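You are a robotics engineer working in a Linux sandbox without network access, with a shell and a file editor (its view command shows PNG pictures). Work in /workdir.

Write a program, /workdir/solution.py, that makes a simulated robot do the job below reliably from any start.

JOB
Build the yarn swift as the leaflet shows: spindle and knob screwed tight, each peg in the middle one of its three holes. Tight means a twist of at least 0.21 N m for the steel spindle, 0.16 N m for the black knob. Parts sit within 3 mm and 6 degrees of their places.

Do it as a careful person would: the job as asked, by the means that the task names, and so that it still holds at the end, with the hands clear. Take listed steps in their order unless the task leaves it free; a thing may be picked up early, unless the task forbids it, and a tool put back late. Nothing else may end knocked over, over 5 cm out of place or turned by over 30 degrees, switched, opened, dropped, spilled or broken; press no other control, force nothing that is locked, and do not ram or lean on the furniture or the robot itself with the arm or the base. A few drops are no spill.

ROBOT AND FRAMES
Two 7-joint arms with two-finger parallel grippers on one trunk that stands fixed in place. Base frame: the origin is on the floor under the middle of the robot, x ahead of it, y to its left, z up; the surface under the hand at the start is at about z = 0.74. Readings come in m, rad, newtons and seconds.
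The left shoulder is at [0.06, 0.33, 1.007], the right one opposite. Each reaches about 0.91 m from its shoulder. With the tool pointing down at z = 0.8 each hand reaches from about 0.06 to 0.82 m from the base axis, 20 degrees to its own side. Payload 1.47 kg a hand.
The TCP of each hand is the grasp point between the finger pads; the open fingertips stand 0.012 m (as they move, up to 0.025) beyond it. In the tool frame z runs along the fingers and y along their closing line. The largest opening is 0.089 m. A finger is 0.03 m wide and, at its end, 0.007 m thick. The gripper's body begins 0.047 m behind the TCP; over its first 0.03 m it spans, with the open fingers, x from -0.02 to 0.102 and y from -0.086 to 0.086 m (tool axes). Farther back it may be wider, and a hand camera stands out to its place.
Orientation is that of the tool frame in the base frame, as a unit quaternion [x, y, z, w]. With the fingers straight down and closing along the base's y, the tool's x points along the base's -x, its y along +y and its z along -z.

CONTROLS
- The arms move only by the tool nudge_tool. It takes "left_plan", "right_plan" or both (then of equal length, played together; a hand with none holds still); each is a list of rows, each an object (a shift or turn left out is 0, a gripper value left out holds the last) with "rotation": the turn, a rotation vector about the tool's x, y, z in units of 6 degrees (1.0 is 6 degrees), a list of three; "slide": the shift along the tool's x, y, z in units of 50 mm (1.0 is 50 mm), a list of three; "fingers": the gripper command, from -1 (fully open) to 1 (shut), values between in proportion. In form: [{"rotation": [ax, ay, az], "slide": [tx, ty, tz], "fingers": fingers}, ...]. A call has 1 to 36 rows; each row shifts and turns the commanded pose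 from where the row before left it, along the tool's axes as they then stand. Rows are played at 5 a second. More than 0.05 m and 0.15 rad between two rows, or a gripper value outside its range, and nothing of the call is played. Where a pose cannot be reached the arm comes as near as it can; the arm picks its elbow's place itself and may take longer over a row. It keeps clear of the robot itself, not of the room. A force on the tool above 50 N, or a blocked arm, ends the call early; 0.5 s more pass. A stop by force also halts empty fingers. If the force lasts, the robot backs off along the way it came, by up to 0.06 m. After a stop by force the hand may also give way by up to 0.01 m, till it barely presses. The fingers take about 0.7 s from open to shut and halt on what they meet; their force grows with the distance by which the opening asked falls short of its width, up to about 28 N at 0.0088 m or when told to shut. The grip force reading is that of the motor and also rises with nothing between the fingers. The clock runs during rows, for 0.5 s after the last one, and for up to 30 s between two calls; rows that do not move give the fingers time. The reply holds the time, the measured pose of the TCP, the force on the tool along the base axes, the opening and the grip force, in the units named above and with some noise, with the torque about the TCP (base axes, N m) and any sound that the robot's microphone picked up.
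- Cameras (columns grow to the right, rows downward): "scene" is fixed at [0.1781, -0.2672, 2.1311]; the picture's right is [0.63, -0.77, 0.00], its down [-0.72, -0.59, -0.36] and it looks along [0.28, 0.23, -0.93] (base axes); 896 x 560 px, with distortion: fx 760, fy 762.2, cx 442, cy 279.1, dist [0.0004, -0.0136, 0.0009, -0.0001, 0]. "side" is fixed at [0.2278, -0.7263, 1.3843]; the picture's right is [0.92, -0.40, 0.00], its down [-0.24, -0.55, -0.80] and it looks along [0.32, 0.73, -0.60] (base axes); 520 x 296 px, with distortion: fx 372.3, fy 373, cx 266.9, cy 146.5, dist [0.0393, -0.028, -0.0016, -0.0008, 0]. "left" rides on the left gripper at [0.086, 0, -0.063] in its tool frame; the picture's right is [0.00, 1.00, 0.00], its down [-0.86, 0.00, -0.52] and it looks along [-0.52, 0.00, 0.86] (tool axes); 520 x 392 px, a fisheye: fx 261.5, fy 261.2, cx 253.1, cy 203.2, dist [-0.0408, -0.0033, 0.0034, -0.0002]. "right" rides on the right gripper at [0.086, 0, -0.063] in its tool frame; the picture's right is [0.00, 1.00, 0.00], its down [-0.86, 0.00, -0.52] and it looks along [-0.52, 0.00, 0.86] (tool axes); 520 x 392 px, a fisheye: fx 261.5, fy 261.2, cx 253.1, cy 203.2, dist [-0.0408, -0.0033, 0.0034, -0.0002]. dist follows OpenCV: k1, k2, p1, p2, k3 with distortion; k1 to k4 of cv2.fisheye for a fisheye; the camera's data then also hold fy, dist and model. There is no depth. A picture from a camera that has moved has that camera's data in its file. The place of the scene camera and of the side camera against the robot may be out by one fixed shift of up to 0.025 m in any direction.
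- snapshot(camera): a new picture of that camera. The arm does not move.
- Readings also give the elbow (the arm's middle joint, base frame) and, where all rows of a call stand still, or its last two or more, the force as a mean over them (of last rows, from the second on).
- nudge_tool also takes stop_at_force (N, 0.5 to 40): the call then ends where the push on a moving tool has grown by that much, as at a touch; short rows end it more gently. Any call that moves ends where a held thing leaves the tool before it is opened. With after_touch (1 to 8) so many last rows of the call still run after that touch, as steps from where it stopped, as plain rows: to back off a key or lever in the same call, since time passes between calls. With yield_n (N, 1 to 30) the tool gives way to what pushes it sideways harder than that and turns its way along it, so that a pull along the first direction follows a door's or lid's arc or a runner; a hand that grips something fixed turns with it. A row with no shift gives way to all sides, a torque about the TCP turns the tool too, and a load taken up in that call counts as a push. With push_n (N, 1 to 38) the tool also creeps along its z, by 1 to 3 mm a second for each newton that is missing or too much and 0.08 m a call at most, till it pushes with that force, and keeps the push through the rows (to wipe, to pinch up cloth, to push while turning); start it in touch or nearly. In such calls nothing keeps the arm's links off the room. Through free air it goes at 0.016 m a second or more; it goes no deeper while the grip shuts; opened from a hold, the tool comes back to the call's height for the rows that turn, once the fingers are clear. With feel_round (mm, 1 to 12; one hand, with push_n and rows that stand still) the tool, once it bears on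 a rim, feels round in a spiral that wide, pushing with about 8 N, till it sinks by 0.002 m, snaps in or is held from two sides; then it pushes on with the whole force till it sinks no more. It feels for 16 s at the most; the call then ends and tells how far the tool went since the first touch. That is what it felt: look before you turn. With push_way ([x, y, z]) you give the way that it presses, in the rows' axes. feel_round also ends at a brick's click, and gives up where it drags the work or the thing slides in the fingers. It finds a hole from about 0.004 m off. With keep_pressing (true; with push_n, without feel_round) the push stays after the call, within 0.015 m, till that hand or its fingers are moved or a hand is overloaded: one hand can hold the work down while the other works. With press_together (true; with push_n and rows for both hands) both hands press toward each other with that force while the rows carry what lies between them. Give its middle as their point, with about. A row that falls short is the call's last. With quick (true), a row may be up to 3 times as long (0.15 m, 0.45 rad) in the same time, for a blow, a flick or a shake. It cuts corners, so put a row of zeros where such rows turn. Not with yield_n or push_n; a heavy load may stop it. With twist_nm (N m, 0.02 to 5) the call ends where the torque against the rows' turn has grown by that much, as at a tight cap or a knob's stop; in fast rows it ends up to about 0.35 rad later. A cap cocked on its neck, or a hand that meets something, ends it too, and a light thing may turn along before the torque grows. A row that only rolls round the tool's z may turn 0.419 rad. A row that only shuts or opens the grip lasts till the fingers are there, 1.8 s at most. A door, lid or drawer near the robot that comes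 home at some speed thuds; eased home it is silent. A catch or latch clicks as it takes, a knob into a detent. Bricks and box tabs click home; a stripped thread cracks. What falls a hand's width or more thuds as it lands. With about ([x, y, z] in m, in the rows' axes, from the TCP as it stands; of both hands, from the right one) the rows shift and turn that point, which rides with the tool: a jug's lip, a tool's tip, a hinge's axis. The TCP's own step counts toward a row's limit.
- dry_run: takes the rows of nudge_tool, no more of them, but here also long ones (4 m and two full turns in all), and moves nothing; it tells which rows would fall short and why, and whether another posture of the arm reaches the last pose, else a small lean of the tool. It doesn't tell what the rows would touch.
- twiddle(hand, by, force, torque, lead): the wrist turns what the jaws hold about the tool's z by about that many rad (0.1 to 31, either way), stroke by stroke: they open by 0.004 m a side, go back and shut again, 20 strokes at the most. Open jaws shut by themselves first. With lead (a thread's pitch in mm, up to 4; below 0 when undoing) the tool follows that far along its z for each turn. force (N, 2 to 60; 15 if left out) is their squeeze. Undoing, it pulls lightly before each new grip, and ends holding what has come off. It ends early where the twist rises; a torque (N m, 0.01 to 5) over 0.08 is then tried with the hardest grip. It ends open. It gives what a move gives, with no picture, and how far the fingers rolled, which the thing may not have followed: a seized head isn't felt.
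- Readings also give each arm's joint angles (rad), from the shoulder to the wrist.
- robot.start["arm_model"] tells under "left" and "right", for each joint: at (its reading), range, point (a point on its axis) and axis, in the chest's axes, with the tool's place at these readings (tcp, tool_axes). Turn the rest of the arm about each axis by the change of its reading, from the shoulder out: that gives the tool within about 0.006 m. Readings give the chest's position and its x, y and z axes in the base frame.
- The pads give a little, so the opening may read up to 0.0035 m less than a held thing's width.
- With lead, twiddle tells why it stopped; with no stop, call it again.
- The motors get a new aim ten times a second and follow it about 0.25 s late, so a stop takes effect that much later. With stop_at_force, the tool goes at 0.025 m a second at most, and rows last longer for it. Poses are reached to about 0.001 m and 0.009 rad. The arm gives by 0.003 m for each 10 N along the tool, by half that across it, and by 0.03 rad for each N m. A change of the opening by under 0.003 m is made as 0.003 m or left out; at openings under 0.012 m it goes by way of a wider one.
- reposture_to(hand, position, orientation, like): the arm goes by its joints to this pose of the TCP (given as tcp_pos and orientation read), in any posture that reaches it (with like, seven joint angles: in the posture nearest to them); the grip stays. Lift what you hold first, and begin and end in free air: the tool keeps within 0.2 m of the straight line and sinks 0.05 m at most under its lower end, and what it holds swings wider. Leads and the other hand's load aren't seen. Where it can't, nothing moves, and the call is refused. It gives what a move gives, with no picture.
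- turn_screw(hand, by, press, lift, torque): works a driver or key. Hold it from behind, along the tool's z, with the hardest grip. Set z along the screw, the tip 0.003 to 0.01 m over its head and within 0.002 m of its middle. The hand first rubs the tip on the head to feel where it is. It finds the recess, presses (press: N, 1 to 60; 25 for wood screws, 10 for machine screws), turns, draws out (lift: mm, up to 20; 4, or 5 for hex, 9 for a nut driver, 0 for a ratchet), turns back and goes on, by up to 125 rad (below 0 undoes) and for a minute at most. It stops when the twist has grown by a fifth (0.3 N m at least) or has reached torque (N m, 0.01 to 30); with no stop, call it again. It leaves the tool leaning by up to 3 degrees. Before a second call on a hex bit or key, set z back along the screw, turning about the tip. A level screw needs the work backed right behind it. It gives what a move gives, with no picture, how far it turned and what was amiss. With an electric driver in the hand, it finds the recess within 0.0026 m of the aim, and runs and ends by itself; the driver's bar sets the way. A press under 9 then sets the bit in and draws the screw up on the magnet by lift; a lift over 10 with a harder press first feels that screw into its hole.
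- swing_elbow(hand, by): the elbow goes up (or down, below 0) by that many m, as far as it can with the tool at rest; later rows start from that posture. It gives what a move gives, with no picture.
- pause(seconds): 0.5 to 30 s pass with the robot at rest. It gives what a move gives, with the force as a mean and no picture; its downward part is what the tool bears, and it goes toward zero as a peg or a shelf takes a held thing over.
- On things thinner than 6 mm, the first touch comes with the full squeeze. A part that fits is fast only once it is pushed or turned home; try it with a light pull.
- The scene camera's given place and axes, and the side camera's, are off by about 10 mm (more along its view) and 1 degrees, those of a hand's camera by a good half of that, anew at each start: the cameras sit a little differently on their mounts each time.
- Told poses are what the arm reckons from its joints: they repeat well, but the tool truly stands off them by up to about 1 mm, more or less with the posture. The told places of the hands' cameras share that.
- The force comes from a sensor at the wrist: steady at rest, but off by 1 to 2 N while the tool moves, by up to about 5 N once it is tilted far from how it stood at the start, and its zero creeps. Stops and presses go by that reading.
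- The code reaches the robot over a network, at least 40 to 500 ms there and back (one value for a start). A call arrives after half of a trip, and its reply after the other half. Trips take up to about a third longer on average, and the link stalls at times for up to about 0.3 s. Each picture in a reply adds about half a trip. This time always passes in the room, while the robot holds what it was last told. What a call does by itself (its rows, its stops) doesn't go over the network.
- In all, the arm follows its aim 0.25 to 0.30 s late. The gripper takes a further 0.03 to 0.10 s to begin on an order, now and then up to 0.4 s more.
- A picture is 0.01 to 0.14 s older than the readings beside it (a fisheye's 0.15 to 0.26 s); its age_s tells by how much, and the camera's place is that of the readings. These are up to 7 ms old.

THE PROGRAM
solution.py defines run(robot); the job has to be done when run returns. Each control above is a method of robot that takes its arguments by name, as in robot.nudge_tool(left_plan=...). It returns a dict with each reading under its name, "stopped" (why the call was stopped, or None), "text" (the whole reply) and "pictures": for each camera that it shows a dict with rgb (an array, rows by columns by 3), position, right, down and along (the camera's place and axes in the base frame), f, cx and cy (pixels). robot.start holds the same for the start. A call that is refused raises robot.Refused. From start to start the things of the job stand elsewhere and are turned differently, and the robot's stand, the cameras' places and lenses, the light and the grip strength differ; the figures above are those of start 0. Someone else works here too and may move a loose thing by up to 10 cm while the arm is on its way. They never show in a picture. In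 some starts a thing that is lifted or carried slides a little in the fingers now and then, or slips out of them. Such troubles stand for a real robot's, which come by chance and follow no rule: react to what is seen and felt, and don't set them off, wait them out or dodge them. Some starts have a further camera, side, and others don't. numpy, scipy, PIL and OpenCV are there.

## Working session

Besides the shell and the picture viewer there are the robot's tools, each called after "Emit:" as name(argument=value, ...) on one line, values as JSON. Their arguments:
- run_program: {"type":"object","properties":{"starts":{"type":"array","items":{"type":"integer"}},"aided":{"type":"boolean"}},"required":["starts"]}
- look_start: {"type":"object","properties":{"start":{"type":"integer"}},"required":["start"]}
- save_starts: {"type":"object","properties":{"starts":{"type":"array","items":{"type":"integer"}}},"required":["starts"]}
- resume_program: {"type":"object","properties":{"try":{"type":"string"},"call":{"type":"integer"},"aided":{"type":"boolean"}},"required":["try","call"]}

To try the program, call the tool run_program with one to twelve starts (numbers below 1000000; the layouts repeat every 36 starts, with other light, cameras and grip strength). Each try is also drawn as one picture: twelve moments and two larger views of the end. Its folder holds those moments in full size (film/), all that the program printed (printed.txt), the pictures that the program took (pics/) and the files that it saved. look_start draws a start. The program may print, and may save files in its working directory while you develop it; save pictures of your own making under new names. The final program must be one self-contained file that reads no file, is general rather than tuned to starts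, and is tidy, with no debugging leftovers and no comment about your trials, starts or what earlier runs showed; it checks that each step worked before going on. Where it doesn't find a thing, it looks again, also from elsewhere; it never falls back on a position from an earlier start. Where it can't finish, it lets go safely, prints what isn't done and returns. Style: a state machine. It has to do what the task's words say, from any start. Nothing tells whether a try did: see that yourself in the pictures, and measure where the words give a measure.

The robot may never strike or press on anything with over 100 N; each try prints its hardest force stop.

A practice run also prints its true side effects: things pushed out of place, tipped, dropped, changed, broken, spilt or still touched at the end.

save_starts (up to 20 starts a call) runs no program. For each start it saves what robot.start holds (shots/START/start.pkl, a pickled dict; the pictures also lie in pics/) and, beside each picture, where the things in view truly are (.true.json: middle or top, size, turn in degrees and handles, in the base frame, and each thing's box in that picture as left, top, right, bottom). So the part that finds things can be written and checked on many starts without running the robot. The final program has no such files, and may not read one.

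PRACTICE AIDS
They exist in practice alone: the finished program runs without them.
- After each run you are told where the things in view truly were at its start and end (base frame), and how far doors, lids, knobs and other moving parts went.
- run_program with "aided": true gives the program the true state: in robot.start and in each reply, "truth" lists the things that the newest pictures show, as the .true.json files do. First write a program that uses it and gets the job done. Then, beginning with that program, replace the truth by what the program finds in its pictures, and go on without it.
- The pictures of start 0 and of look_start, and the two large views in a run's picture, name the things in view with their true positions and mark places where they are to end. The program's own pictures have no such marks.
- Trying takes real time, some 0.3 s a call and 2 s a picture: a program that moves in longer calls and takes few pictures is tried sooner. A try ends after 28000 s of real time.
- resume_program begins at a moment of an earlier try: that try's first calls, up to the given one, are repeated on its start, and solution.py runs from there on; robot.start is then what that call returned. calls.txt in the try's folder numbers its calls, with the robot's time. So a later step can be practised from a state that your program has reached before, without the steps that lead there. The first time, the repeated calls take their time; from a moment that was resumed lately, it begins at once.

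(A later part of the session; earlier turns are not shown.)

```bash
cd /workdir; cat src/f_skills.py
```

```text
# ---------------------------------------------------------------------------------------------
# Skills
# ---------------------------------------------------------------------------------------------

# Camera places, headings and tilts for the left hand; the right hand's are their mirror images.
SURVEY = (((0.68, 0.30, 1.11), 180, -22), ((0.55, 0.14, 1.07), -90, -15),
          ((0.55, 0.06, 1.07), 90, -15), ((0.50, 0.22, 1.05), 25, -10))
PARK = np.array([0.38, 0.44, 1.03])
TOUCH = 3.0
PEG_PUSH = 9.0
SAG = 0.5 * MM
PECKS = np.array([(-0.3, 0), (-1.2, 0), (0.8, 0), (-0.3, 1), (-0.3, -1), (-2.1, 0), (1.7, 0),
                  (-1.2, 1), (-1.2, -1), (0.8, 1), (0.8, -1)]) * 1.2 * MM
PALM = 47 * MM
STROKE_END = 150 * DEG
TIGHTENING_STROKE = 0.8
SNUG, AMPLE_TWIST, HARDEST_TWIST = 0.13, 0.235, 0.36
GIVE = 0.3 * MM
PRESSES = ((12, 0.6 * MM), (22, 0.6 * MM), (32, 2.5 * MM), (38, 0.0))
ROTOR = ("beech arm", "walnut arm", "peg 1", "peg 2", "peg 3", "peg 4")


@dataclass
class Load:
    """A part in a hand. The body's pose is in the tool frame; hanging: the upward force read as it hangs free."""
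    body: Body
    grip: Grip
    hanging: float = 0.0


class Hands:
    """Moves, looks, grips and releases, and keeps the scene up to date."""

    def __init__(self, robot):
        self.rig, self.scene = Rig(robot), Scene()
        self.loads, self.anchors, self.parked = {}, {}, set()
        self.openings = dict.fromkeys(HANDS, WIDEST)
        self.attempt, self.failures = None, Counter()

    def carried(self):
        return {hand: load.body.at(self.rig.pose(hand) @ load.body.pose) for hand, load in self.loads.items()}

    def planner(self, hand=None, targets=(), extra=()):
        """A planner for one hand, which minds the other, or for either. targets: loose parts or step names."""
        bodies = self.scene.bodies(but=targets) + list(extra)
        if hand and OTHER[hand] not in self.parked:
            bodies += [self.rig.gripper(OTHER[hand])] + [body for owner, body in self.carried().items() if owner != hand]
        built = self.scene.swift.bodies() if self.scene.swift else {}
        targets = [built.get(target, target) for target in targets if target in built or isinstance(target, Body)]
        return Planner(self.rig.arms, np.vstack([self.scene.clutter] + [body.skin() for body in bodies]), targets, self.failures)

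    def outline_points(self, hand, opening=0.0):
        points = gripper(max(self.rig.opening(hand), opening)).skin
        return np.vstack([points, self.loads[hand].body.skin()]) if hand in self.loads else points

    def travel(self, hand, goal, opening=None, rest=0):
        """Goes over everything to the goal, and sets the fingers on the way."""
        rig, start = self.rig, self.rig.pose(hand)
        low = hand in self.loads and not self.scene.missing(list(self.carried().values()))
        floor = TABLE + (0.04 if low else 0.12) * (norm((goal - start)[:2, 3]) > 0.06)
        rows = rig.rows(hand, self.planner(hand).route(hand, start, goal, self.outline_points(hand, opening or 0.0), floor))
        if opening is not None:
            rows.insert(len(rows) // 2, {**STILL, **fingers_row(opening)})
            self.openings[hand] = opening
        self.parked.discard(hand)
        rig.play(hand, rows + [STILL] * rest)
        if not rig.is_at(hand, goal, 6 * MM, 3 * DEG):
            note("travel fell short", hand, (goal - rig.pose(hand))[:3, 3] * 1000, rig.readings[f"{hand}_joint angles"])  #DEV
            here, there = (rig.arms[hand].drawn_in(moved(tool, max(PARK[2] - tool[2, 3], 0) * UP)) for tool in (rig.pose(hand), goal))
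            rig.move(hand, here)
            rig.reposture(hand, self.parking(hand))
            rig.reposture(hand, there)
            rig.move(hand, goal, rest=3)
            if not rig.is_at(hand, goal, 6 * MM, 3 * DEG):
                raise Mishap(f"the {hand} hand did not get to its goal")

    def parking(self, hand):
        return self.rig.arms[hand].upright(PARK * [1, SIDE[hand], 1])

    def park(self, hand):
        if hand not in self.parked:
            self.travel(hand, self.parking(hand))
            if self.rig.has_drifted(hand):
                self.rig.reposture(hand, self.parking(hand))
            self.parked.add(hand)

    def survey(self):
        """Views of the whole table from both hands, which start and end empty and parked."""
        rig, views = self.rig, []
        for hand in HANDS:
            rig.set_fingers(hand, WIDEST)
            self.parked.discard(hand)
            for place, heading, tilt in SURVEY:
                tool = pointing_down(SIDE[hand] * heading * DEG, tilt * DEG)
                rig.reposture(hand, moved(tool, np.array(place) * [1, SIDE[hand], 1] - apply(tool, rig.mounts[hand][:3, 3])))
                rig.call("pause", seconds=0.5)
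                views.append(rig.look(hand))
            rig.reposture(hand, self.parking(hand))
            self.parked.add(hand)
        return views

    def look_at(self, place, count):
        """Views of a place from different sides. A hand with a load looks past it, so as not to carry it far."""
        views, hands, opening = [], list(self.loads) or HANDS, None if self.loads else WIDEST
        for _ in range(count):
            headings = [attitude_of(view.tool)[0] for view in views]
            hand, tool = self.planner().viewpoint(place, hands, self.outline_points(hands[0], opening or 0.0), headings)
            self.park(OTHER[hand])
            self.travel(hand, tool, opening, rest=3)
            views.append(self.rig.look(hand, self.carried().values()))
        return views

    def sight_part(self, body, view):
        """Refits a loose part, or the block that it stands in, and gives the part's pose."""
        scene = self.scene
        seen = scene.fixtures["block"] if body in scene.socketed else body
        match = fit(seen, [view], scene.bodies(), LYING, reaches=(5, 4, 3, 3) if seen.kind == "spindle" else (8, 5, 3, 3))
        truth_note(self.rig, match.body)  #DEV
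        note("sight", seen.kind, (match.body.place - seen.place) * 1000, match.share, match.count)  #DEV
        if not match:
            scene.remove(seen)
            raise Mishap(f"the {seen.kind} is not where it was")
        scene.move(seen, match.body.pose)
        return body.pose

    def sight_swift(self, views):
        swift = self.scene.swift
        before = swift.centre  #DEV
        swift.lost = not swift.locate(views, self.scene.around_swift() + list(self.carried().values()))
        note("swift", (swift.centre - before) * 1000, np.degrees(list(swift.yaws.values())))  #DEV
        if swift.lost:
            raise Mishap("the swift is not where it was")

    def fit_slid(self, hand, views):
        """The best fit of the part in the hand, from wherever it may have slid or tipped between the pads."""
        tool, load = views[0].grippers[HANDS.index(hand)].pose, self.loads[hand].body
        down = unit(tool[2, 1] * tool[:3, 1] - UP)
        axes = np.c_[np.cross(tool[:3, 1], down), tool[:3, 1], down]
        spread = (0.3, 0.2, 4, 0.2, 3, 0.2) if len(views) == 1 else (4, 0.5, 4, 0.5, 4, 0.5)
        guesses = [load.at(moved(tool @ turn(y=tip * DEG), drop * MM * down) @ load.pose)
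                   for drop in (0, 4, 8, 13, 18) for tip in ((0, -6, 6, -14, 14) if load.shape.radius > 0.03 else (0,))]
        return max((fit(guess, views, self.scene.bodies(), spread, axes, (6, 4, 3, 3)) for guess in guesses),
                   key=lambda slid: slid.merit - 0.5 * norm(rotation_between(tool @ load.pose, slid.body.pose)))

    def sight_load(self, hand, views, may_have_slid=True):
        """Refits the part in the hand to a view from that hand, or to one from each. Gives the match."""
        tool, load = views[0].grippers[HANDS.index(hand)].pose, self.loads[hand].body
        spread = (0.8, 0.2, 0.1, 0.2, 0.4, 0.2) if len(views) == 1 else (1, 0.4, 1, 0.4, 1.5, 0.4)
        match = fit(load.at(tool @ load.pose), views, self.scene.bodies(), spread, tool[:3, :3], (5, 4, 3, 3))
        if may_have_slid and match.share < 0.9:
            slid = self.fit_slid(hand, views)
            note("slid?", match.share, match.count, match.shown, slid.share, slid.count, slid.shown)  #DEV
            if slid and slid.share > match.share + 1.2 / np.sqrt(slid.shown):
                match = slid
        held = load.at(tool @ load.pose)  #DEV
        truth_note(self.rig, match.body)  #DEV
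        note("load", len(views), (match.body.middle - held.middle) @ tool[:3, :3] * 1000, np.degrees(rotation_between(held.pose, match.body.pose)), match.share, match.count)  #DEV
        if match:
            load.pose = inverse(tool) @ match.body.pose
        return match

    def shut(self, hand, width):
        self.rig.set_fingers(hand, 0.0)
        note("grip", self.rig.opening(hand) * 1000, self.rig.readings[f"{hand}_grip_force"], self.rig.force(hand))  #DEV
        self.check_grip(hand, width)

    def check_grip(self, hand, width):
        if not -4.5 * MM < self.rig.opening(hand) - width < 3.2 * MM:
            raise Mishap("the fingers did not close on the part")

    def reach(self, stance, part_pose, sight):
        """Looks from above and goes down around a part. sight(view) gives the part's pose; so does this."""
        rig, hand, tool = self.rig, stance.hand, stance.tool(part_pose)
        self.attempt = hand, stance.grip
        hover = max(HOVER, self.planner(hand).bare.rise(apply(tool, gripper(stance.opening).skin)) + 0.016)
        self.travel(hand, rig.arms[hand].drawn_in(moved(tool, hover * UP)), stance.opening, rest=3)
        part_pose = sight(rig.look(hand))
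        tool = stance.tool(part_pose)
        above = rig.arms[hand].drawn_in(moved(tool, hover * UP))
        if rig.play(hand, rig.rows(hand, [above] + straight(above, tool, 5 * MM)) + [STILL] * 2, stop_at_force=4):
            raise Mishap("the hand touched something on its way down")
        if not rig.is_at(hand, tool, 0.8 * MM, 1 * DEG):
            rig.move(hand, tool, rest=2)
        if not rig.is_at(hand, tool, 3 * MM, 3 * DEG):
            raise Mishap(f"the {hand} hand did not get down to the part")
        return part_pose

    def release(self, hand, opening=None, way=0.06 * UP):
        """Opens, unless told otherwise as wide as the hand came, and draws back."""
        rig = self.rig
        self.loads.pop(hand, None)
        self.anchors.pop(hand, None)
        path = straight(rig.pose(hand), moved(rig.pose(hand), way), 0.015)
        rig.play(hand, [fingers_row(opening or self.openings[hand])] + rig.rows(hand, path) + [STILL] * 3)

    def back_off(self, hand):
        """Rises clear of the work. Only a part that comes along freely stays in the hand."""
        rig = self.rig
        if hand in self.loads and rig.opening(hand) > self.loads[hand].grip.width - 4.5 * MM:
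            rise = self.planner(hand).bare.rise(apply(rig.pose(hand), self.outline_points(hand)), 2)
            if not rig.move(hand, moved(rig.pose(hand), max(rise + 0.01, 0.0) * UP), 4 * MM, stop_at_force=6):
                return
        self.release(hand)

    def take_up(self, stance, body, part_pose):
        """Notes a part as held; the fingers have centred it."""
        x, _, z = (inverse(self.rig.pose(stance.hand)) @ stance.tool(part_pose))[:3, 3]
        self.loads[stance.hand] = Load(body.at(shift(x, 0, z) @ inverse(stance.grip.tool)), stance.grip)

    def pick(self, body, stance):
        hand = stance.hand
        self.park(OTHER[hand])
        part_pose = self.reach(stance, body.pose, lambda view: self.sight_part(body, view))
        self.scene.remove(body)
        self.shut(hand, stance.grip.width)
        self.take_up(stance, body, part_pose)
        self.rig.move(hand, moved(self.rig.pose(hand), 0.03 * UP), 0.008)

    def hand_over(self, transfer):
        rig, giver, receiver = self.rig, transfer.take.hand, transfer.receiver
        self.travel(giver, transfer.meeting @ inverse(self.loads[giver].body.pose))
        self.travel(receiver.hand, receiver.tool(transfer.meeting) @ shift(z=-STANDOFF), receiver.opening, rest=3)
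        self.sight_load(giver, [rig.look(hand) for hand in HANDS])
        held = self.carried()[giver]
        tool = receiver.tool(held.pose)
        standoff = tool @ shift(z=-STANDOFF)
        path = straight(rig.pose(receiver.hand), standoff, 5 * MM) + straight(standoff, tool, 5 * MM)
        try:
            if rig.play(receiver.hand, rig.rows(receiver.hand, path) + [STILL] * 2, stop_at_force=4):
                raise Mishap("the hand touched the part that it was to take over")
            rig.move_exactly(receiver.hand, tool)
            self.shut(receiver.hand, receiver.grip.width)
        except Mishap:
            self.release(receiver.hand, way=(standoff - rig.pose(receiver.hand))[:3, 3])
            raise
        self.take_up(receiver, held, held.pose)
        self.release(giver, self.loads[giver].grip.width + 0.016, -STANDOFF * rig.pose(giver)[:3, 2])
        self.sight_load(receiver.hand, [rig.look(hand) for hand in HANDS])
        self.park(giver)

    def steady(self):
        """Takes a hand that holds the swift back to its pose; it gives way at each touch of the other."""
        for hand, anchor in self.anchors.items():
            if not self.rig.is_at(hand, anchor, 0.7 * MM, 1 * DEG):
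                self.rig.move(hand, anchor, 2 * MM, rest=1)

    def lower(self, hand, goal, rim=0.0, force=TOUCH):
        """Sinks until the load bears, slowly past a rim so high over the goal. Gives how high it stops."""
        self.steady()
        heights = [(self.rig.pose(hand) - goal)[2, 3]]
        while heights[-1] > -(4 + 0.65 * force) * MM:
            near = min(abs(heights[-1] - rim), abs(heights[-1])) < 8 * MM
            heights.append(heights[-1] - (1.5 if near else 5) * MM)
        self.rig.play(hand, self.rig.rows(hand, [moved(goal, height * UP) for height in heights]), stop_at_force=force)
        return (self.rig.pose(hand) - goal)[2, 3]

    def put_down(self, stance, part_pose):
        """Sets the load on the table; gives it as it lies there."""
        hand, goal = stance.hand, part_pose @ stance.variant
        load = self.loads[hand]
        self.travel(hand, moved(goal @ inverse(load.body.pose), 0.045 * UP), rest=3)
        self.sight_load(hand, [self.rig.look(hand)])
        tool = goal @ inverse(load.body.pose)
        self.rig.move(hand, moved(tool, 0.04 * UP))
        gap = self.lower(hand, tool)
        note("put", gap * 1000)  #DEV
        if not -5.5 * MM < gap < 9 * MM:
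            self.scene.avoid(load.body.at(goal))
            raise Mishap(f"the {load.body.kind} does not come to rest on the table there")
        self.release(hand, stance.opening)
        return load.body.at(part_pose @ stance.variant)

    def aim(self, step, view):
        """The step's seat, by the part that takes it as this view shows it."""
        self.sight_swift([view])
        swift, others = self.scene.swift, self.scene.bodies(but=[step.on]) + list(self.carried().values())
        base = swift.bodies()[step.on]
        match = fit(base, [view], others, (0.8, 0.8, 0, 0, 0, 0.5 if step.on in BARS else 0), reaches=(3, 3, 3))
        truth_note(self.rig, match.body)  #DEV
        note("aim", step.on, (match.body.place - base.place) * 1000, match.share, match.count)  #DEV
        return (match.body.pose @ inverse(base.pose) if match else np.eye(4)) @ swift.seat(step)

    def line_up(self, hand, step, variant):
        """Looks at the load and at what takes it. Gives the view and the load's pose at home."""
        rig, load = self.rig, self.loads[hand]
        aside = shift(y=0.04 if step.kind in ARMS else 0.0)
        lookout = self.scene.swift.seat(step) @ variant @ aside @ inverse(load.body.pose)
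        self.travel(hand, moved(lookout, (step.entry - step.home + 0.025) * UP), rest=3)
        load.hanging, view = rig.force(hand)[2], rig.look(hand)
        if self.sight_load(hand, [view]).refuted:
            raise Mishap(f"the {step.kind} is askew in the fingers")
        return view, self.aim(step, view) @ variant

    def peck(self, hand, goal, rim, aside, afresh):
        """Sinks the load toward its goal from just over a rim. Gives how high it stops."""
        rig, tool = self.rig, goal @ inverse(self.loads[hand].body.pose)
        tool = moved(tool, tool[:3, :2] @ aside * [1, 1, 0])
        if afresh:
            rig.move(hand, moved(tool, (rim + 18 * MM) * UP))
            rig.move_exactly(hand, moved(tool, (rim + 7 * MM) * UP))
        else:
            rig.move(hand, moved(rig.pose(hand), ((tool - rig.pose(hand))[2, 3] + rim + 4 * MM) * UP))
        gap = self.lower(hand, tool, rim)
        note("gap", gap * 1000, rig.force(hand))  #DEV
        if gap < -5 * MM:
            raise Mishap("it meets nothing at its place")
        return gap

    def gauge(self, hand, view, early):
        """Corrects the load by a touch on a rim that came so much too early. Gives the correction."""
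        if not 1.5 * MM < abs(early) < 9 * MM:
            return 0.0
        load = self.loads[hand].body
        load.pose = moved(load.pose, -early * view.tool[2, :3])
        note("gauge", early * 1000)  #DEV
        self.sight_load(hand, [view], may_have_slid=False)
        return early

    def let_in(self, hand, step, variant):
        """Lowers the load into or over what takes it; where it meets a rim, it tries again a little aside."""
        view, seat = self.line_up(hand, step, variant)
        goal, rim = moved(seat, step.drive * UP), step.entry - step.home - step.drive
        slack = 9 * MM if step.kind in ("spacer", "ring", "beech arm") else 3.5 * MM
        gap = self.peck(hand, goal, rim, PECKS[0], True)
        if gap < slack:
            return
        correction = self.gauge(hand, view, gap + SAG - rim)
        gap -= correction
        for k, aside in enumerate(PECKS[0 if correction else 1:]):
            gap = self.peck(hand, goal, gap, aside, correction and k == 0)
            if gap < slack:
                return
        raise Mishap("it does not go home")

    def stand_peg(self, hand, step, variant):
        """Feels the arm beside the hole, finds the hole by light touches and pushes the peg in so far that it stands."""
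        view, seat = self.line_up(hand, step, variant)
        face = self.peck(hand, moved(seat, 11 * MM * self.scene.swift.seat(step)[:3, 0]), step.drive, PECKS[0], True)
        face -= self.gauge(hand, view, face + SAG - step.drive)
        for k, aside in enumerate(PECKS):
            gap = self.peck(hand, seat, face, aside, k == 0)
            if gap < face - 1.4 * MM:
                gap = self.lower(hand, moved(self.rig.pose(hand), -gap * UP), gap, PEG_PUSH)
                note("push", gap * 1000, self.rig.force(hand))  #DEV
                if gap < face - 3.5 * MM:
                    return
        raise Mishap("it does not find its hole")

    def press(self, hand, seat):
        """Takes a peg that stands in its hole by the neck and pushes it home with the palm. Gives the gap that is left.

        The other hand bears down on the arm's far end in step, so that the arm stays level.
        """
        rig, arm, holder = self.rig, self.rig.arms[hand], OTHER[hand]
        home = arm.upright(seat[:3, 3] + (2 * SHAPES["peg"].middle[2] - PALM) * UP, arm.twist(rig.pose(hand)))

        def feel(expected):
            over = moved(home, (expected + 8 * MM) * UP)
            rig.play(hand, [fingers_row(0.026)] + rig.rows(hand, straight(rig.pose(hand), over, 5 * MM)))
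            return self.lower(hand, home, expected)

        gap = feel(0.012)
        note("touch", gap * 1000)  #DEV
        for force, good in PRESSES:
            rig.set_fingers(hand, 0.0)
            rig.shift_both({hand: home[:3, 3] - force * GIVE * UP, holder: self.anchors[holder][:3, 3] - 0.6 * force * GIVE * UP},
                           1.5 * MM, stop_at_force=40)
            note("press", force, (rig.pose(hand) - home)[:3, 3] * 1000, (rig.pose(holder) - self.anchors[holder])[2, 3] * 1000, rig.force(hand), rig.force(holder))  #DEV
            pressed = (rig.pose(hand) - home)[2, 3] + 1.3 * MM
            gap = min(feel(pressed), pressed)
            note("touch", gap * 1000)  #DEV
            if gap < good:
                break
        return gap

    def has_caught(self, hand, load, height):
        """Whether the knob has sunk onto its thread since the hand was at that height, or else holds against a light pull."""
        rig, now = self.rig, self.rig.pose(hand)
        if now[2, 3] < height - 1.5 * MM:
            return True
        caught = (rig.move(hand, moved(now, 8 * MM * UP), 0.7 * MM, rest=2, stop_at_force=1.8)
                  or rig.force(hand)[2] < load.hanging - 1.0)
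        note("pull", caught, (rig.pose(hand) - now)[2, 3] * 1000, rig.force(hand)[2] - load.hanging)  #DEV
        if caught:
            rig.move(hand, moved(now, 1 * MM * UP), 1.5 * MM)
        return caught

    def screw_in(self, hand, step):
        """Runs the load down its thread, stroke by stroke, until it bears."""
        rig, arm, swift = self.rig, self.rig.arms[hand], self.scene.swift
        held, load, gap = self.carried()[hand], self.loads.pop(hand), swift.fitted[step]
        start, height = held.pose @ load.grip.tool, rig.pose(hand)[2, 3]
        needed, turned = gap / PITCH * 2 * np.pi + 1.0, arm.twist(start) + STROKE_END
        self.turn_about(hand, held.place, -turned, ROW_TURN, push_n=3, twist_nm=SNUG)
        note("stroke", turned, (rig.pose(hand) - start)[:3, 3] * 1000, rig.force(hand))  #DEV
        if step.kind == "knob" and not self.has_caught(hand, load, height):
            self.loads[hand] = load
            del swift.fitted[step]
            raise Mishap("its thread has not caught")
        while True:
            swift.add(step, max(1 - turned / needed, 0) * gap)
            regrip = arm.upright(start[:3, 3] + (swift.fitted[step] - gap) * UP, arm.twist(rig.pose(hand)))
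            rig.play(hand, [fingers_row(load.grip.width + 0.012)] + rig.rows(hand, straight(rig.pose(hand), regrip, 5 * MM))
                     + rig.roll_rows(arm.twist(regrip) - STROKE_END) + [STILL, fingers_row(0.0)])
            self.check_grip(hand, load.grip.width)
            angle = min(arm.twist(rig.pose(hand)) + STROKE_END, max(needed - turned, 0.5))
            seated = rig.play(hand, rig.roll_rows(angle), push_n=3, twist_nm=SNUG)
            turned += angle
            note("stroke", turned, (rig.pose(hand) - start)[:3, 3] * 1000, rig.force(hand), rig.readings[f"{hand}_moment"][2], seated)  #DEV
            if seated or turned > needed - 0.5:
                swift.add(step)
                return

    def reach_swift(self, stance, name):
        """Goes down around a fitted part, and gives its pose."""
        def sight(view):
            self.sight_swift([view])
            return self.scene.swift.bodies()[name].pose

        return self.reach(stance, self.scene.swift.bodies()[name].pose, sight)

    def hold_swift(self, stance, name):
        self.reach_swift(stance, name)
        self.shut(stance.hand, stance.grip.width)
        self.anchors[stance.hand] = self.rig.pose(stance.hand)

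    def tighten(self, stance, step):
        """Turns a screw on, stroke by stroke, until two strokes end with a twist to spare. Gives the lesser of the best two."""
        rig, hand, twists = self.rig, stance.hand, [0.0, 0.0]
        self.reach_swift(stance, step.name)
        centre, start = self.scene.swift.centre, rig.pose(hand)
        zero = rig.torque(hand, centre)
        for _ in range(16):
            self.shut(hand, stance.grip.width)
            if self.turn_about(hand, centre, -TIGHTENING_STROKE, 0.04, twist_nm=HARDEST_TWIST):
                twists.append(0.8 * HARDEST_TWIST)
            else:
                twists.append(rig.torque(hand, centre) - zero)
            note("torque", twists[-1], zero, np.degrees(norm(rotation_between(start, rig.pose(hand)))), yaw_note(rig, hand))  #DEV
            if sorted(twists)[-2] > AMPLE_TWIST:
                break
            rig.play(hand, [fingers_row(stance.opening)] + rig.rows(hand, straight(rig.pose(hand), start, 5 * MM)) + [STILL])
        self.release(hand)
        return sorted(twists)[-2]

    def turn_about(self, hand, centre, angle, step, **options):
        """Turns the tool about the upright line through centre, at the height of the TCP."""
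        tool, count = self.rig.pose(hand), int(abs(angle) / step) + 1
        about = apply(inverse(tool), np.r_[centre[:2], tool[2, 3]])
        rows = [{"rotation": (UP @ tool[:3, :3] * angle / count / (6 * DEG)).tolist()}] * count
        return self.rig.play(hand, rows, about=about.tolist(), **options)
```

```bash
cd /workdir; cat src/g_machine.py
```

```text
# ---------------------------------------------------------------------------------------------
# The state machine
# ---------------------------------------------------------------------------------------------

class State(Enum):
    SURVEY = auto()
    NEXT_STEP = auto()
    CLEAR_WAY = auto()
    TURN_ARMS = auto()
    FETCH = auto()
    HAND_OVER = auto()
    MOUNT = auto()
    SCREW = auto()
    PRESS = auto()
    CHECK = auto()
    TIGHTEN = auto()
    INSPECT = auto()
    RECOVER = auto()
    SEARCH = auto()
    SET_DOWN = auto()
    GIVE_UP = auto()
    DONE = auto()


PEG_STATION = 115 * DEG
PEG_SLACK = 3.5 * MM
MOST_MISHAPS, MOST_STATES, MOST_TIGHTENINGS = 12, 100, 3


class Builder(Hands):
    """Each state is the method of its name, which gives the next state."""

    def __init__(self, robot):
        super().__init__(robot)
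        self.step = STEPS[0]
        self.transfer = self.fitter = None
        self.turning = 0.0
        self.mishaps, self.states, self.tightenings = Counter(), Counter(), Counter()
        self.interrupted = State.SURVEY
        self.trouble_spot = None

    def run(self, state=State.SURVEY):
        while state is not State.DONE:
            self.states[self.step] += 1
            if self.states[self.step] > MOST_STATES:
                state = State.GIVE_UP
            mark(self, state)  #DEV
            try:
                state = getattr(self, f"on_{state.name.lower()}")()
            except Mishap as mishap:
                print(f"{self.step.name}: {mishap}")
                note("MISHAP", mishap)  #DEV
                self.mishaps[self.step] += 1
                self.failures[self.attempt] += 1
                if state not in (State.RECOVER, State.SEARCH):
                    self.interrupted, self.trouble_spot = state, self.spot_of(mishap)
                state = State.RECOVER if self.mishaps[self.step] <= MOST_MISHAPS else State.GIVE_UP

    def on_survey(self):
        rig, self.scene = self.rig, Scene()
        for hand in HANDS:
            rig.reposture(hand, self.parking(hand))
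        views, bars = self.survey(), []
        for kind in BARS:
            bars += [part(kind, guess) for guess in candidates(kind, np.eye(4), views, bars, WHOLE_TABLE, TABLE, 1)]
        rig.mounts = calibrate(views, bars, rig.mounts)
        self.scene.loose = [body for body in bars if judge(body, views, bars)]
        if not self.find_all(views):
            return State.GIVE_UP
        self.scene.lay_out(views)
        return State.NEXT_STEP

    def further_views(self):
        """Yields more and more views, each lot with the place it is of: the block, the whole table, then its parts from close by."""
        scene = self.scene
        if self.loads:
            self.on_set_down()
        if "block" in scene.fixtures and {"peg", "spindle"} & set(scene.missing([])):
            place = scene.fixtures["block"].middle + 0.04 * UP
            yield self.look_at(place, 2), place
        self.park_both()
        yield self.survey(), self.trouble_spot
        for x, y in itertools.product((0.62, 0.4), (-0.25, 0.0, 0.25)):
            place = np.array([x, y, TABLE + 0.04])
            yield self.look_at(place, 2), place

    def find_all(self, views):
        """Takes stock, and looks from elsewhere as long as something is missing. True if the step can go on."""
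        for more, place in itertools.chain([([], self.trouble_spot)], self.further_views()):
            views += more
            missing = self.scene.take_stock(views, list(self.carried().values()), place)
            note("missing", missing)  #DEV
            if not missing:
                return True
        print("Not found: " + ", ".join(missing))
        at_hand = self.step.kind not in missing or any(body.kind == self.step.kind for body in self.scene.loose)
        return at_hand and not {"swift", "block"} & set(missing)

    def peg_hand(self):
        return "left" if self.scene.fixtures["block"].place[1] > self.scene.swift.centre[1] else "right"

    def peg_turn(self, step):
        """How far the arms must turn, clockwise where it is far, to bring a peg's hole to its station."""
        swift = self.scene.swift
        angle = SIDE[self.peg_hand()] * PEG_STATION - bearing(swift.seat(step)[:3, 3] - swift.centre)
        return wrap(angle + 135 * DEG) - 135 * DEG

    def arms_offset(self):
        """How far the arms must turn to stand to the feet as in the leaflet."""
        yaws = self.scene.swift.yaws
        return wrap(yaws["beech foot"] + STEP["beech arm"].angle - yaws["beech arm"] + 60 * DEG, np.pi) - 60 * DEG

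    def on_next_step(self):
        scene, swift = self.scene, self.scene.swift
        screws = swift.screws()
        if not swift.tight.issuperset(screws) and self.tightenings[screws[-1]] < MOST_TIGHTENINGS:
            self.step = screws[-1]
            if swift.fitted[self.step] > PITCH:
                return State.SCREW
            self.turning = wrap(self.arms_offset(), np.pi / 2) if self.step.kind == "knob" else 0.0
            return State.TURN_ARMS if abs(self.turning) > 6 * DEG else State.TIGHTEN
        for step, gap in swift.fitted.items():
            if step.kind == "peg" and gap > PEG_SLACK and self.mishaps[step] < 4:
                self.step, self.turning = step, self.peg_turn(step)
                return State.TURN_ARMS if abs(self.turning) > 20 * DEG else State.PRESS
        pending = swift.pending()
        if not pending:
            self.turning = self.arms_offset()
            return State.TURN_ARMS if abs(self.turning) > 3 * DEG else State.INSPECT
        if any(map(scene.adopt, pending if pending[0].kind == "peg" else pending[:1])):
            return State.NEXT_STEP
        self.step = pending[0]
        if self.step.kind == "peg":
            self.step = max(pending, key=self.peg_turn)
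            self.turning = self.peg_turn(self.step)
            if abs(self.turning) > 20 * DEG:
                return State.TURN_ARMS
        return State.CLEAR_WAY if scene.in_the_way(swift, self.step) else State.FETCH

    def free_spots(self, planner, body, for_both):
        """Yields poses on free spots for each of the part's attitudes, the usual one first."""
        room = FEET_ROOM if body.kind in ("spacer", "spindle", "beech arm", "walnut foot") else ARMS_ROOM
        for attitude in ATTITUDES[body.kind]:
            yield planner.free_spots(body, attitude, self.scene.area, self.scene.swift.centre, room + 0.012, for_both)

    def plan_aside(self, body, for_both=False):
        """A transfer that lays the part on a free spot, as near as can be to its usual attitude."""
        planner, grips = self.planner(targets=[body]), GRIPS[body.kind] + LEANING_GRIPS.get(body.kind, [])
        transfers = (planner.carry(body, grips, np.eye(4), spots) for spots in self.free_spots(planner, body, for_both))
        return next(filter(None, transfers), None)

    def lay_aside(self, body, transfer):
        self.pick(body, transfer.take)
        self.scene.loose.append(self.put_down(transfer.give, np.eye(4)))

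    def on_clear_way(self):
        for body in sorted(self.scene.in_the_way(self.scene.swift, self.step), key=lambda body: body.shape.radius):
            if transfer := self.plan_aside(body):
                note("aside", body.kind, transfer.take.hand, transfer.cost, transfer.give.variant[:2, 3])  #DEV
                self.lay_aside(body, transfer)
                return State.NEXT_STEP
        raise Mishap("the parts in the way cannot be moved")

    def mounting(self):
        """The pose at which the step's part is let go or begins to turn, and what the hand must be able to do there."""
        step = self.step
        options = {"rise": step.entry - step.home + 0.03}
        if step.torque:
            options["sequel"] = lambda tool: [tool @ turn(z=angle) for angle in np.arange(0.5, 4.1, 0.5)]
        return moved(self.scene.swift.seat(step), step.drive * UP * bool(step.torque)), options

    def plan_fetch(self, body):
        planner, (seat, options) = self.planner(targets=[body]), self.mounting()
        grips = [grip for grip in GRIPS[body.kind] if grip.mounts]
        hands = [self.peg_hand()] if body.kind == "peg" else HANDS
        return (planner.carry(body, grips, seat, symmetries(body.kind), hands, **options)
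                or planner.hand_over(body, grips, seat, symmetries(body.kind), hands, **options))

    def on_fetch(self):
        """Takes up the step's part. Where no grip suits, it is laid out anew, or else a neighbour of it."""
        bodies = self.scene.parts_for(self.step)
        if not bodies:
            raise Mishap(f"the {self.step.kind} is missing")
        for body in bodies + self.scene.neighbours(bodies[0]):
            if transfer := body in bodies and self.plan_fetch(body):
                note("plan", transfer.take.hand, transfer.give.hand, transfer.take.cost, transfer.take.grip.cost, transfer.give.cost, transfer.take.opening * 1000)  #DEV
                self.transfer = transfer
                self.pick(body, transfer.take)
                return State.HAND_OVER if transfer.receiver else State.MOUNT
            if transfer := self.plan_aside(body, for_both=True):
                note("regrasp", body.kind, transfer.take.hand, transfer.cost, transfer.take.grip.cost, transfer.give.variant[:2, 3])  #DEV
                self.lay_aside(body, transfer)
                return State.NEXT_STEP
        raise Mishap(f"there is no way to grip the {self.step.kind}", bodies[0].middle)

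    def on_hand_over(self):
        self.hand_over(self.transfer)
        return State.MOUNT

    def on_mount(self):
        step, swift, (hand,) = self.step, self.scene.swift, self.loads
        self.fitter, (seat, options) = hand, self.mounting()
        give = self.planner(hand).stance(hand, self.loads[hand].grip, seat, symmetries(step.kind), False, **options)
        if give is None:
            raise Mishap("the hand cannot take it to its place")
        if step is STEPS[0]:
            self.put_down(give, seat)
            swift.add(step)
        elif step.kind == "peg":
            self.hold_arm(OTHER[hand])
            self.stand_peg(hand, step, give.variant)
            del self.loads[hand]
            swift.add(step, step.drive)
            return State.PRESS
        else:
            self.let_in(hand, step, give.variant)
            swift.add(step, step.drive)
            if step.torque:
                return State.SCREW
            self.release(hand, give.opening)
        return State.CHECK

    def on_screw(self):
        step, swift = self.step, self.scene.swift
        if not self.loads:
            stance = self.planner(targets=[step.name]).hold(
                HANDS, GRIPS[step.kind][:1], swift.bodies()[step.name].pose, symmetries(step.kind), **self.mounting()[1])
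            if stance is None:
                raise Mishap(f"there is no way to reach the {step.kind}")
            self.park(OTHER[stance.hand])
            part_pose = self.reach_swift(stance, step.name)
            self.shut(stance.hand, stance.grip.width)
            self.take_up(stance, swift.bodies()[step.name], part_pose)
        (self.fitter, load), = self.loads.items()
        self.screw_in(self.fitter, step)
        self.release(self.fitter, load.grip.width + 0.022)
        return State.CHECK

    def on_press(self):
        step, swift = self.step, self.scene.swift
        hand = self.fitter = self.peg_hand()
        if not self.anchors:
            self.park(hand)
            self.hold_arm(OTHER[hand])
            stance = self.planner(hand, [step.name]).hold([hand], GRIPS["peg"][:1], swift.bodies()[step.name].pose, symmetries("peg"))
            if stance is None:
                raise Mishap("there is no way to reach the peg")
            self.reach_swift(stance, step.name)
        swift.add(step, self.press(hand, swift.seat(step)))
        self.release(hand, 0.04, 0.09 * UP)
        self.release(OTHER[hand])
        if swift.fitted[step] > PEG_SLACK:
            raise Mishap("it does not go home")
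        return State.CHECK

    def hold_arm(self, hand):
        """Grips the far end of the arm that takes the peg, so that it cannot tip."""
        swift, step = self.scene.swift, self.step
        arm = swift.bodies()[step.on].pose
        stance = self.planner(hand, ROTOR).hold([hand], ARM_HOLDS, arm, [turn(z=step.angle + np.pi)])
        if stance is None:
            raise Mishap("there is no way to hold the arm")
        self.hold_swift(stance, step.on)

    def on_check(self):
        view = self.rig.look(self.fitter)
        self.sight_swift([view])
        self.confirm(self.step, [view])
        self.failures.clear()
        return State.NEXT_STEP

    def confirm(self, step, views):
        """Makes sure that a fitted part is at its place."""
        swift = self.scene.swift
        body = swift.bodies()[step.name]
        match = fit(body, views, self.scene.bodies(but=[step.name]), (0.7, 0.7, 3, 0, 0, 0), reaches=(5, 4, 3, 3))
        truth_note(self.rig, body)  #DEV
        note("check", step.name, (match.body.place - body.place) * 1000, match.share, match.count, match.shown)  #DEV
        if match.refuted or (match and step.kind in BARS and (match.body.place - body.place)[2] > 5 * MM):
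            del swift.fitted[step]
            raise Mishap(f"the {step.name} is not at its place")

    def plan_tightening(self):
        """A stance that holds a foot, the foot's name, and a stance of the other hand that turns the screw.

        For the knob the walnut foot is preferred: against it the spindle draws up further.
        """
        step, swift, arms, holds, best = self.step, self.scene.swift, self.rig.arms, [], (np.inf,)
        bodies, grips = swift.bodies(), COLLAR_HOLDS if step.kind == "spindle" else GRIPS["knob"][:1]
        for name in FEET:
            planner, reluctance = self.planner(targets=[name]), 2.5 * (step.kind == "knob" and name == "beech foot")
            holds += [(holder, name) for hand, grip, end in itertools.product(HANDS, FOOT_HOLDS, symmetries(name))
                      if (holder := planner.stance(hand, grip, bodies[name].pose, [end], penalty=lambda tool: reluctance))]
        for holder, name in sorted(holds, key=lambda hold: hold[0].cost):
            if holder.cost + 2.0 > best[0]:
                break
            holding = Body("gripper", gripper(holder.opening), holder.tool(bodies[name].pose))
            beside = cKDTree(arms[holder.hand].span(holding.pose))
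            hand = OTHER[holder.hand]
            worker = self.planner(targets=[step.name], extra=[holding]).hold(
                [hand], grips, bodies[step.name].pose, symmetries(step.kind),
                sequel=lambda tool: arc(tool, swift.centre, -TIGHTENING_STROKE, 0.27),
                penalty=lambda tool: 30 * max(0.28 - beside.query(arms[hand].span(tool))[0].min(), 0))
            if worker and holder.cost + worker.cost < best[0]:
                best = holder.cost + worker.cost, holder, name, worker
        if len(best) == 1:
            raise Mishap("there is no way to hold the feet")
        note("tighten plan", best[0], len(holds))  #DEV
        return best[1:]

    def on_tighten(self):
        """Tightens the step's screw. The knob's twist passes through the spindle and so counts for both."""
        swift, (holder, foot, worker) = self.scene.swift, self.plan_tightening()
        self.park(worker.hand)
        self.hold_swift(holder, foot)
        twist = self.tighten(worker, self.step)
        swift.locate([self.rig.look(worker.hand)], self.scene.around_swift())
        self.park(worker.hand)
        self.release(holder.hand)
        if twist < SNUG:
            raise Mishap("it turns on without getting tight")
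        print(f"{self.step.name}: turned home with {twist:.2f} N m")
        self.tightenings[self.step] += 1
        swift.add(self.step)
        swift.tight.update(screw for screw in swift.screws() if twist >= screw.torque)
        return State.NEXT_STEP

    def on_turn_arms(self):
        swift, planner = self.scene.swift, self.planner(targets=ROTOR)
        bodies = swift.bodies()
        for angle in self.turning * np.array([1, 0.5, 0.25]):
            stances = {name: planner.hold(HANDS, ARM_HOLDS, bodies[name].pose, symmetries(name),
                                          sequel=lambda tool: arc(tool, swift.centre, angle, 0.15)) for name in ARMS}
            if name := min(filter(stances.get, stances), key=lambda name: stances[name].cost, default=None):
                break
        else:
            raise Mishap("there is no way to turn the arms")
        stance = stances[name]
        note("turn", name, stance.hand, stance.cost, np.degrees(angle))  #DEV
        self.park(OTHER[stance.hand])
        yaw = swift.yaws[name]
        self.hold_swift(stance, name)
        angle += yaw - swift.yaws[name]
        self.turn_about(stance.hand, swift.centre, angle, 0.08)
        note("turned", self.rig.force(stance.hand))  #DEV
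        swift.spin(ARMS, angle)
        self.release(stance.hand)
        self.sight_swift([self.rig.look(stance.hand)])
        return State.NEXT_STEP

    def on_inspect(self):
        views = self.look_at(self.scene.swift.centre + 0.1 * UP, 2)
        self.sight_swift(views)
        for step in STEPS[-5:]:
            self.confirm(step, views)
        self.park_both()
        self.report()
        return State.DONE

    def park_both(self, but=()):
        for hand in sorted(set(HANDS) - set(but), key=lambda hand: -self.rig.pose(hand)[2, 3]):
            self.park(hand)

    def free_hands(self):
        """Lifts a load out of the work, then lets go of whatever else is held."""
        for hand in sorted(set(HANDS) - self.parked, key=lambda hand: hand not in self.loads):
            self.back_off(hand)

    def spot_of(self, mishap):
        busy = list(self.loads) or set(HANDS) - self.parked or HANDS
        x, y, _ = np.mean([self.rig.pose(hand)[:3, 3] for hand in busy], 0) if mishap.place is None else mishap.place
        return np.array([x, y, TABLE + 0.04])

    def on_recover(self):
        self.free_hands()
        self.park_both(but=self.loads)
        return State.SURVEY if self.interrupted is State.SURVEY else State.SEARCH

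    def on_search(self):
        swift, views = self.scene.swift, self.look_at(self.trouble_spot, 2 if self.loads else 3)
        if not self.find_all(views):
            return State.GIVE_UP
        if self.step in swift.fitted and self.interrupted in (State.MOUNT, State.SCREW, State.PRESS, State.CHECK):
            self.confirm(self.step, nearest(views, swift.bodies()[self.step.name].middle, 3))
        if not self.loads:
            if not swift.fitted:
                self.scene.swift = self.scene.choose_site()
            return State.NEXT_STEP
        if self.interrupted not in (State.HAND_OVER, State.MOUNT, State.SCREW) or self.mishaps[self.step] % 3 == 0:
            return State.SET_DOWN
        return State.HAND_OVER if self.interrupted is State.HAND_OVER else State.MOUNT

    def on_set_down(self):
        """Lays the load on a free spot: as it usually lies if the hand can, else as it is held."""
        (hand, load), = self.loads.items()
        body, planner = self.carried()[hand], self.planner(hand)
        grip = Grip(inverse(load.body.pose), load.grip.width, 0.0, False)
        as_held = planner.free_spots(body, pose(body.pose[:3, :3]), self.scene.area, self.scene.swift.centre, ARMS_ROOM, True)
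        for spots in itertools.chain(self.free_spots(planner, body, True), [as_held]):
            if stance := planner.stance(hand, grip, np.eye(4), spots, False):
                self.scene.loose.append(self.put_down(stance, np.eye(4)))
                return State.NEXT_STEP
        raise Mishap(f"there is no room to lay the {body.kind} down")

    def on_give_up(self):
        for action in (self.free_hands, lambda: self.loads and self.on_set_down(), self.park_both):
            try:
                action()
            except Mishap as mishap:
                print(f"while letting go: {mishap}")
        self.report()
        return State.DONE

    def report(self):
        swift = self.scene.swift or Swift(None, 0.0)
        undone = [f"{step.name} not fitted" for step in swift.pending()]
        undone += [f"{step.name} not tight" for step in swift.screws() if step not in swift.tight]
        undone += [f"{step.name} not home" for step, gap in swift.fitted.items() if gap > PEG_SLACK]
        undone += ["the finished swift not found again"] * swift.lost
        print("Not done: " + "; ".join(undone) if undone else "The swift is built.")


def run(robot):
    Builder(robot).run()
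```

```bash
cd /workdir; cat dev/runlib.py; cat dev/build.py; cat dev/sub.py
```

```text
from lib import *
import built
class Run:
    def __init__(s,name):
        s.start,s.log,s.marks=pickle.load(open(f'/workdir/runs/{name}/log.pkl','rb'))
    def builder(s,n):
        """state at the last mark at or before call n"""
        m=[m for m in s.marks if m[0]<=n][-1]
        class F: start=s.start; Refused=KeyError
        if 'rgb' not in F.start['pictures']['left']: pass
        b=restore(F,m[2]); b.rig.readings=s.readings(m[0]); return b
    def readings(s,n):
        for name,k,r in s.log[:n][::-1]:
            if name!='snapshot' and isinstance(r,dict): return r
        return s.start
    def view(s,n,mounts=None):
        """n: 1-based call number of a snapshot"""
        name,k,r=s.log[n-1]; assert name=='snapshot',name; h=k['camera']; rd=s.readings(n)
        mounts=mounts or s.builder(max(n,s.marks[min(1,len(s.marks)-1)][0])).rig.mounts
        return View(r['pictures'][h],h,mounts[h],[Body('gripper',gripper(rd[x+'_gripper_width']),tool(rd,x)) for x in HANDS])
    def truth(s,n,name):
        return [t for t in s.log[n-1][2].get('truth',[]) if NAMES.get(t['name'],t['name'])==name]
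    def show(s,a,b):
        for i in range(a,min(b,len(s.log))+1):
            name,k,r=s.log[i-1]
            if name=='snapshot': print(i,'snap',k['camera']); continue
            if not isinstance(r,dict): print(i,name,r); continue
            h=k.get('hand') or ('left' if 'left_plan' in k else 'right')
            print(i,name[:5],h[0],len(k.get(h+'_plan',[])),{a:b for a,b in k.items() if a not in('hand','left_plan','right_plan','position','like','orientation','about')},'t%.1f'%r['time_s'],(np.array(r[h+'_tcp_pos'])*1000).round(1),'F',r[h+'_contact_force'],'M',r[h+'_moment'],'w%.1f'%(r[h+'_gripper_width']*1000),r['stopped'] or '')
def sheet(R,ns,bodies=None,s=1.3,out='tmp/a.png',cols=2):
    ims=[]
    for n in ns:
        v=R.view(n); b=R.builder(n); bs=bodies or b.scene.bodies(); im=drawfit(v,bs,s); cv2.putText(im,'%d %s'%(n,v.hand),(5,20),0,0.6,(0,255,255),2); ims.append(im)
    while len(ims)%cols: ims.append(ims[0]*0)
    cv2.imwrite(out,np.vstack([np.hstack(ims[i:i+cols]) for i in range(0,len(ims),cols)]))
def zoom(v,bodies,centre,half=55,s=5,others=None):
    im=drawfit(v,bodies,s,others); c=(v.pixels(centre)*s).astype(int); h=half*s
    im=cv2.copyMakeBorder(im,h,h,h,h,0); return im[c[1]:c[1]+2*h,c[0]:c[0]+2*h]
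"""build.py final | dev [extra.py] | resume RUN CALL [extra.py]"""
import sys,glob,re,pickle,zlib,base64
src=''.join(open(f).read() for f in sorted(glob.glob('/workdir/src/[a-z]_*.py')))
mode=sys.argv[1]
if mode=='final': out=''.join(l for l in src.splitlines(True) if not l.rstrip().endswith('#DEV'))
else:
    out=src+open('/workdir/dev/devtail.py').read(); rest=sys.argv[2:]
    if mode=='resume':
        start,log,marks=pickle.load(open(f'/workdir/runs/{rest[0]}/log.pkl','rb'))
        n,state,blob=[m for m in marks if m[0]==int(rest[1])][0]
        first={k:start[k] for k in ('arm_model','chest axes','chest position')}; first['pictures']={h:{k:v for k,v in start['pictures'][h].items() if k!='rgb'} for h in ('left','right')}
        out+='\nDEV["resume"]=%r\n'%base64.b64encode(zlib.compress(pickle.dumps((first,state,blob)))); rest=rest[2:]; calls=open(f'/workdir/runs/{sys.argv[2]}/calls.txt').read().splitlines(); print('resume at',n,state,'-> call',n+len(calls)-len(log))
    for f in rest: out+='\n'+open(f).read()
open('/workdir/solution.py','w').write(out); compile(out,'solution.py','exec'); print(len(out.splitlines()),'lines')
def sub(path, old, new, count=1):
    s=open(path).read(); assert s.count(old)>=1, (path, old[:60]); open(path,'w').write(s.replace(old,new,count))
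def between(path, a, b, new):
    """replace from the line starting with a up to (not incl.) b"""
    s=open(path).read(); i=s.index(a); j=s.index(b,i+1) if b else len(s); open(path,'w').write(s[:i]+new+s[j:])
G,V,A,P,S,K,M=['/workdir/src/'+n for n in ('a_geometry.py','b_vision.py','c_arms.py','d_plan.py','e_scene.py','f_skills.py','g_machine.py')]
```

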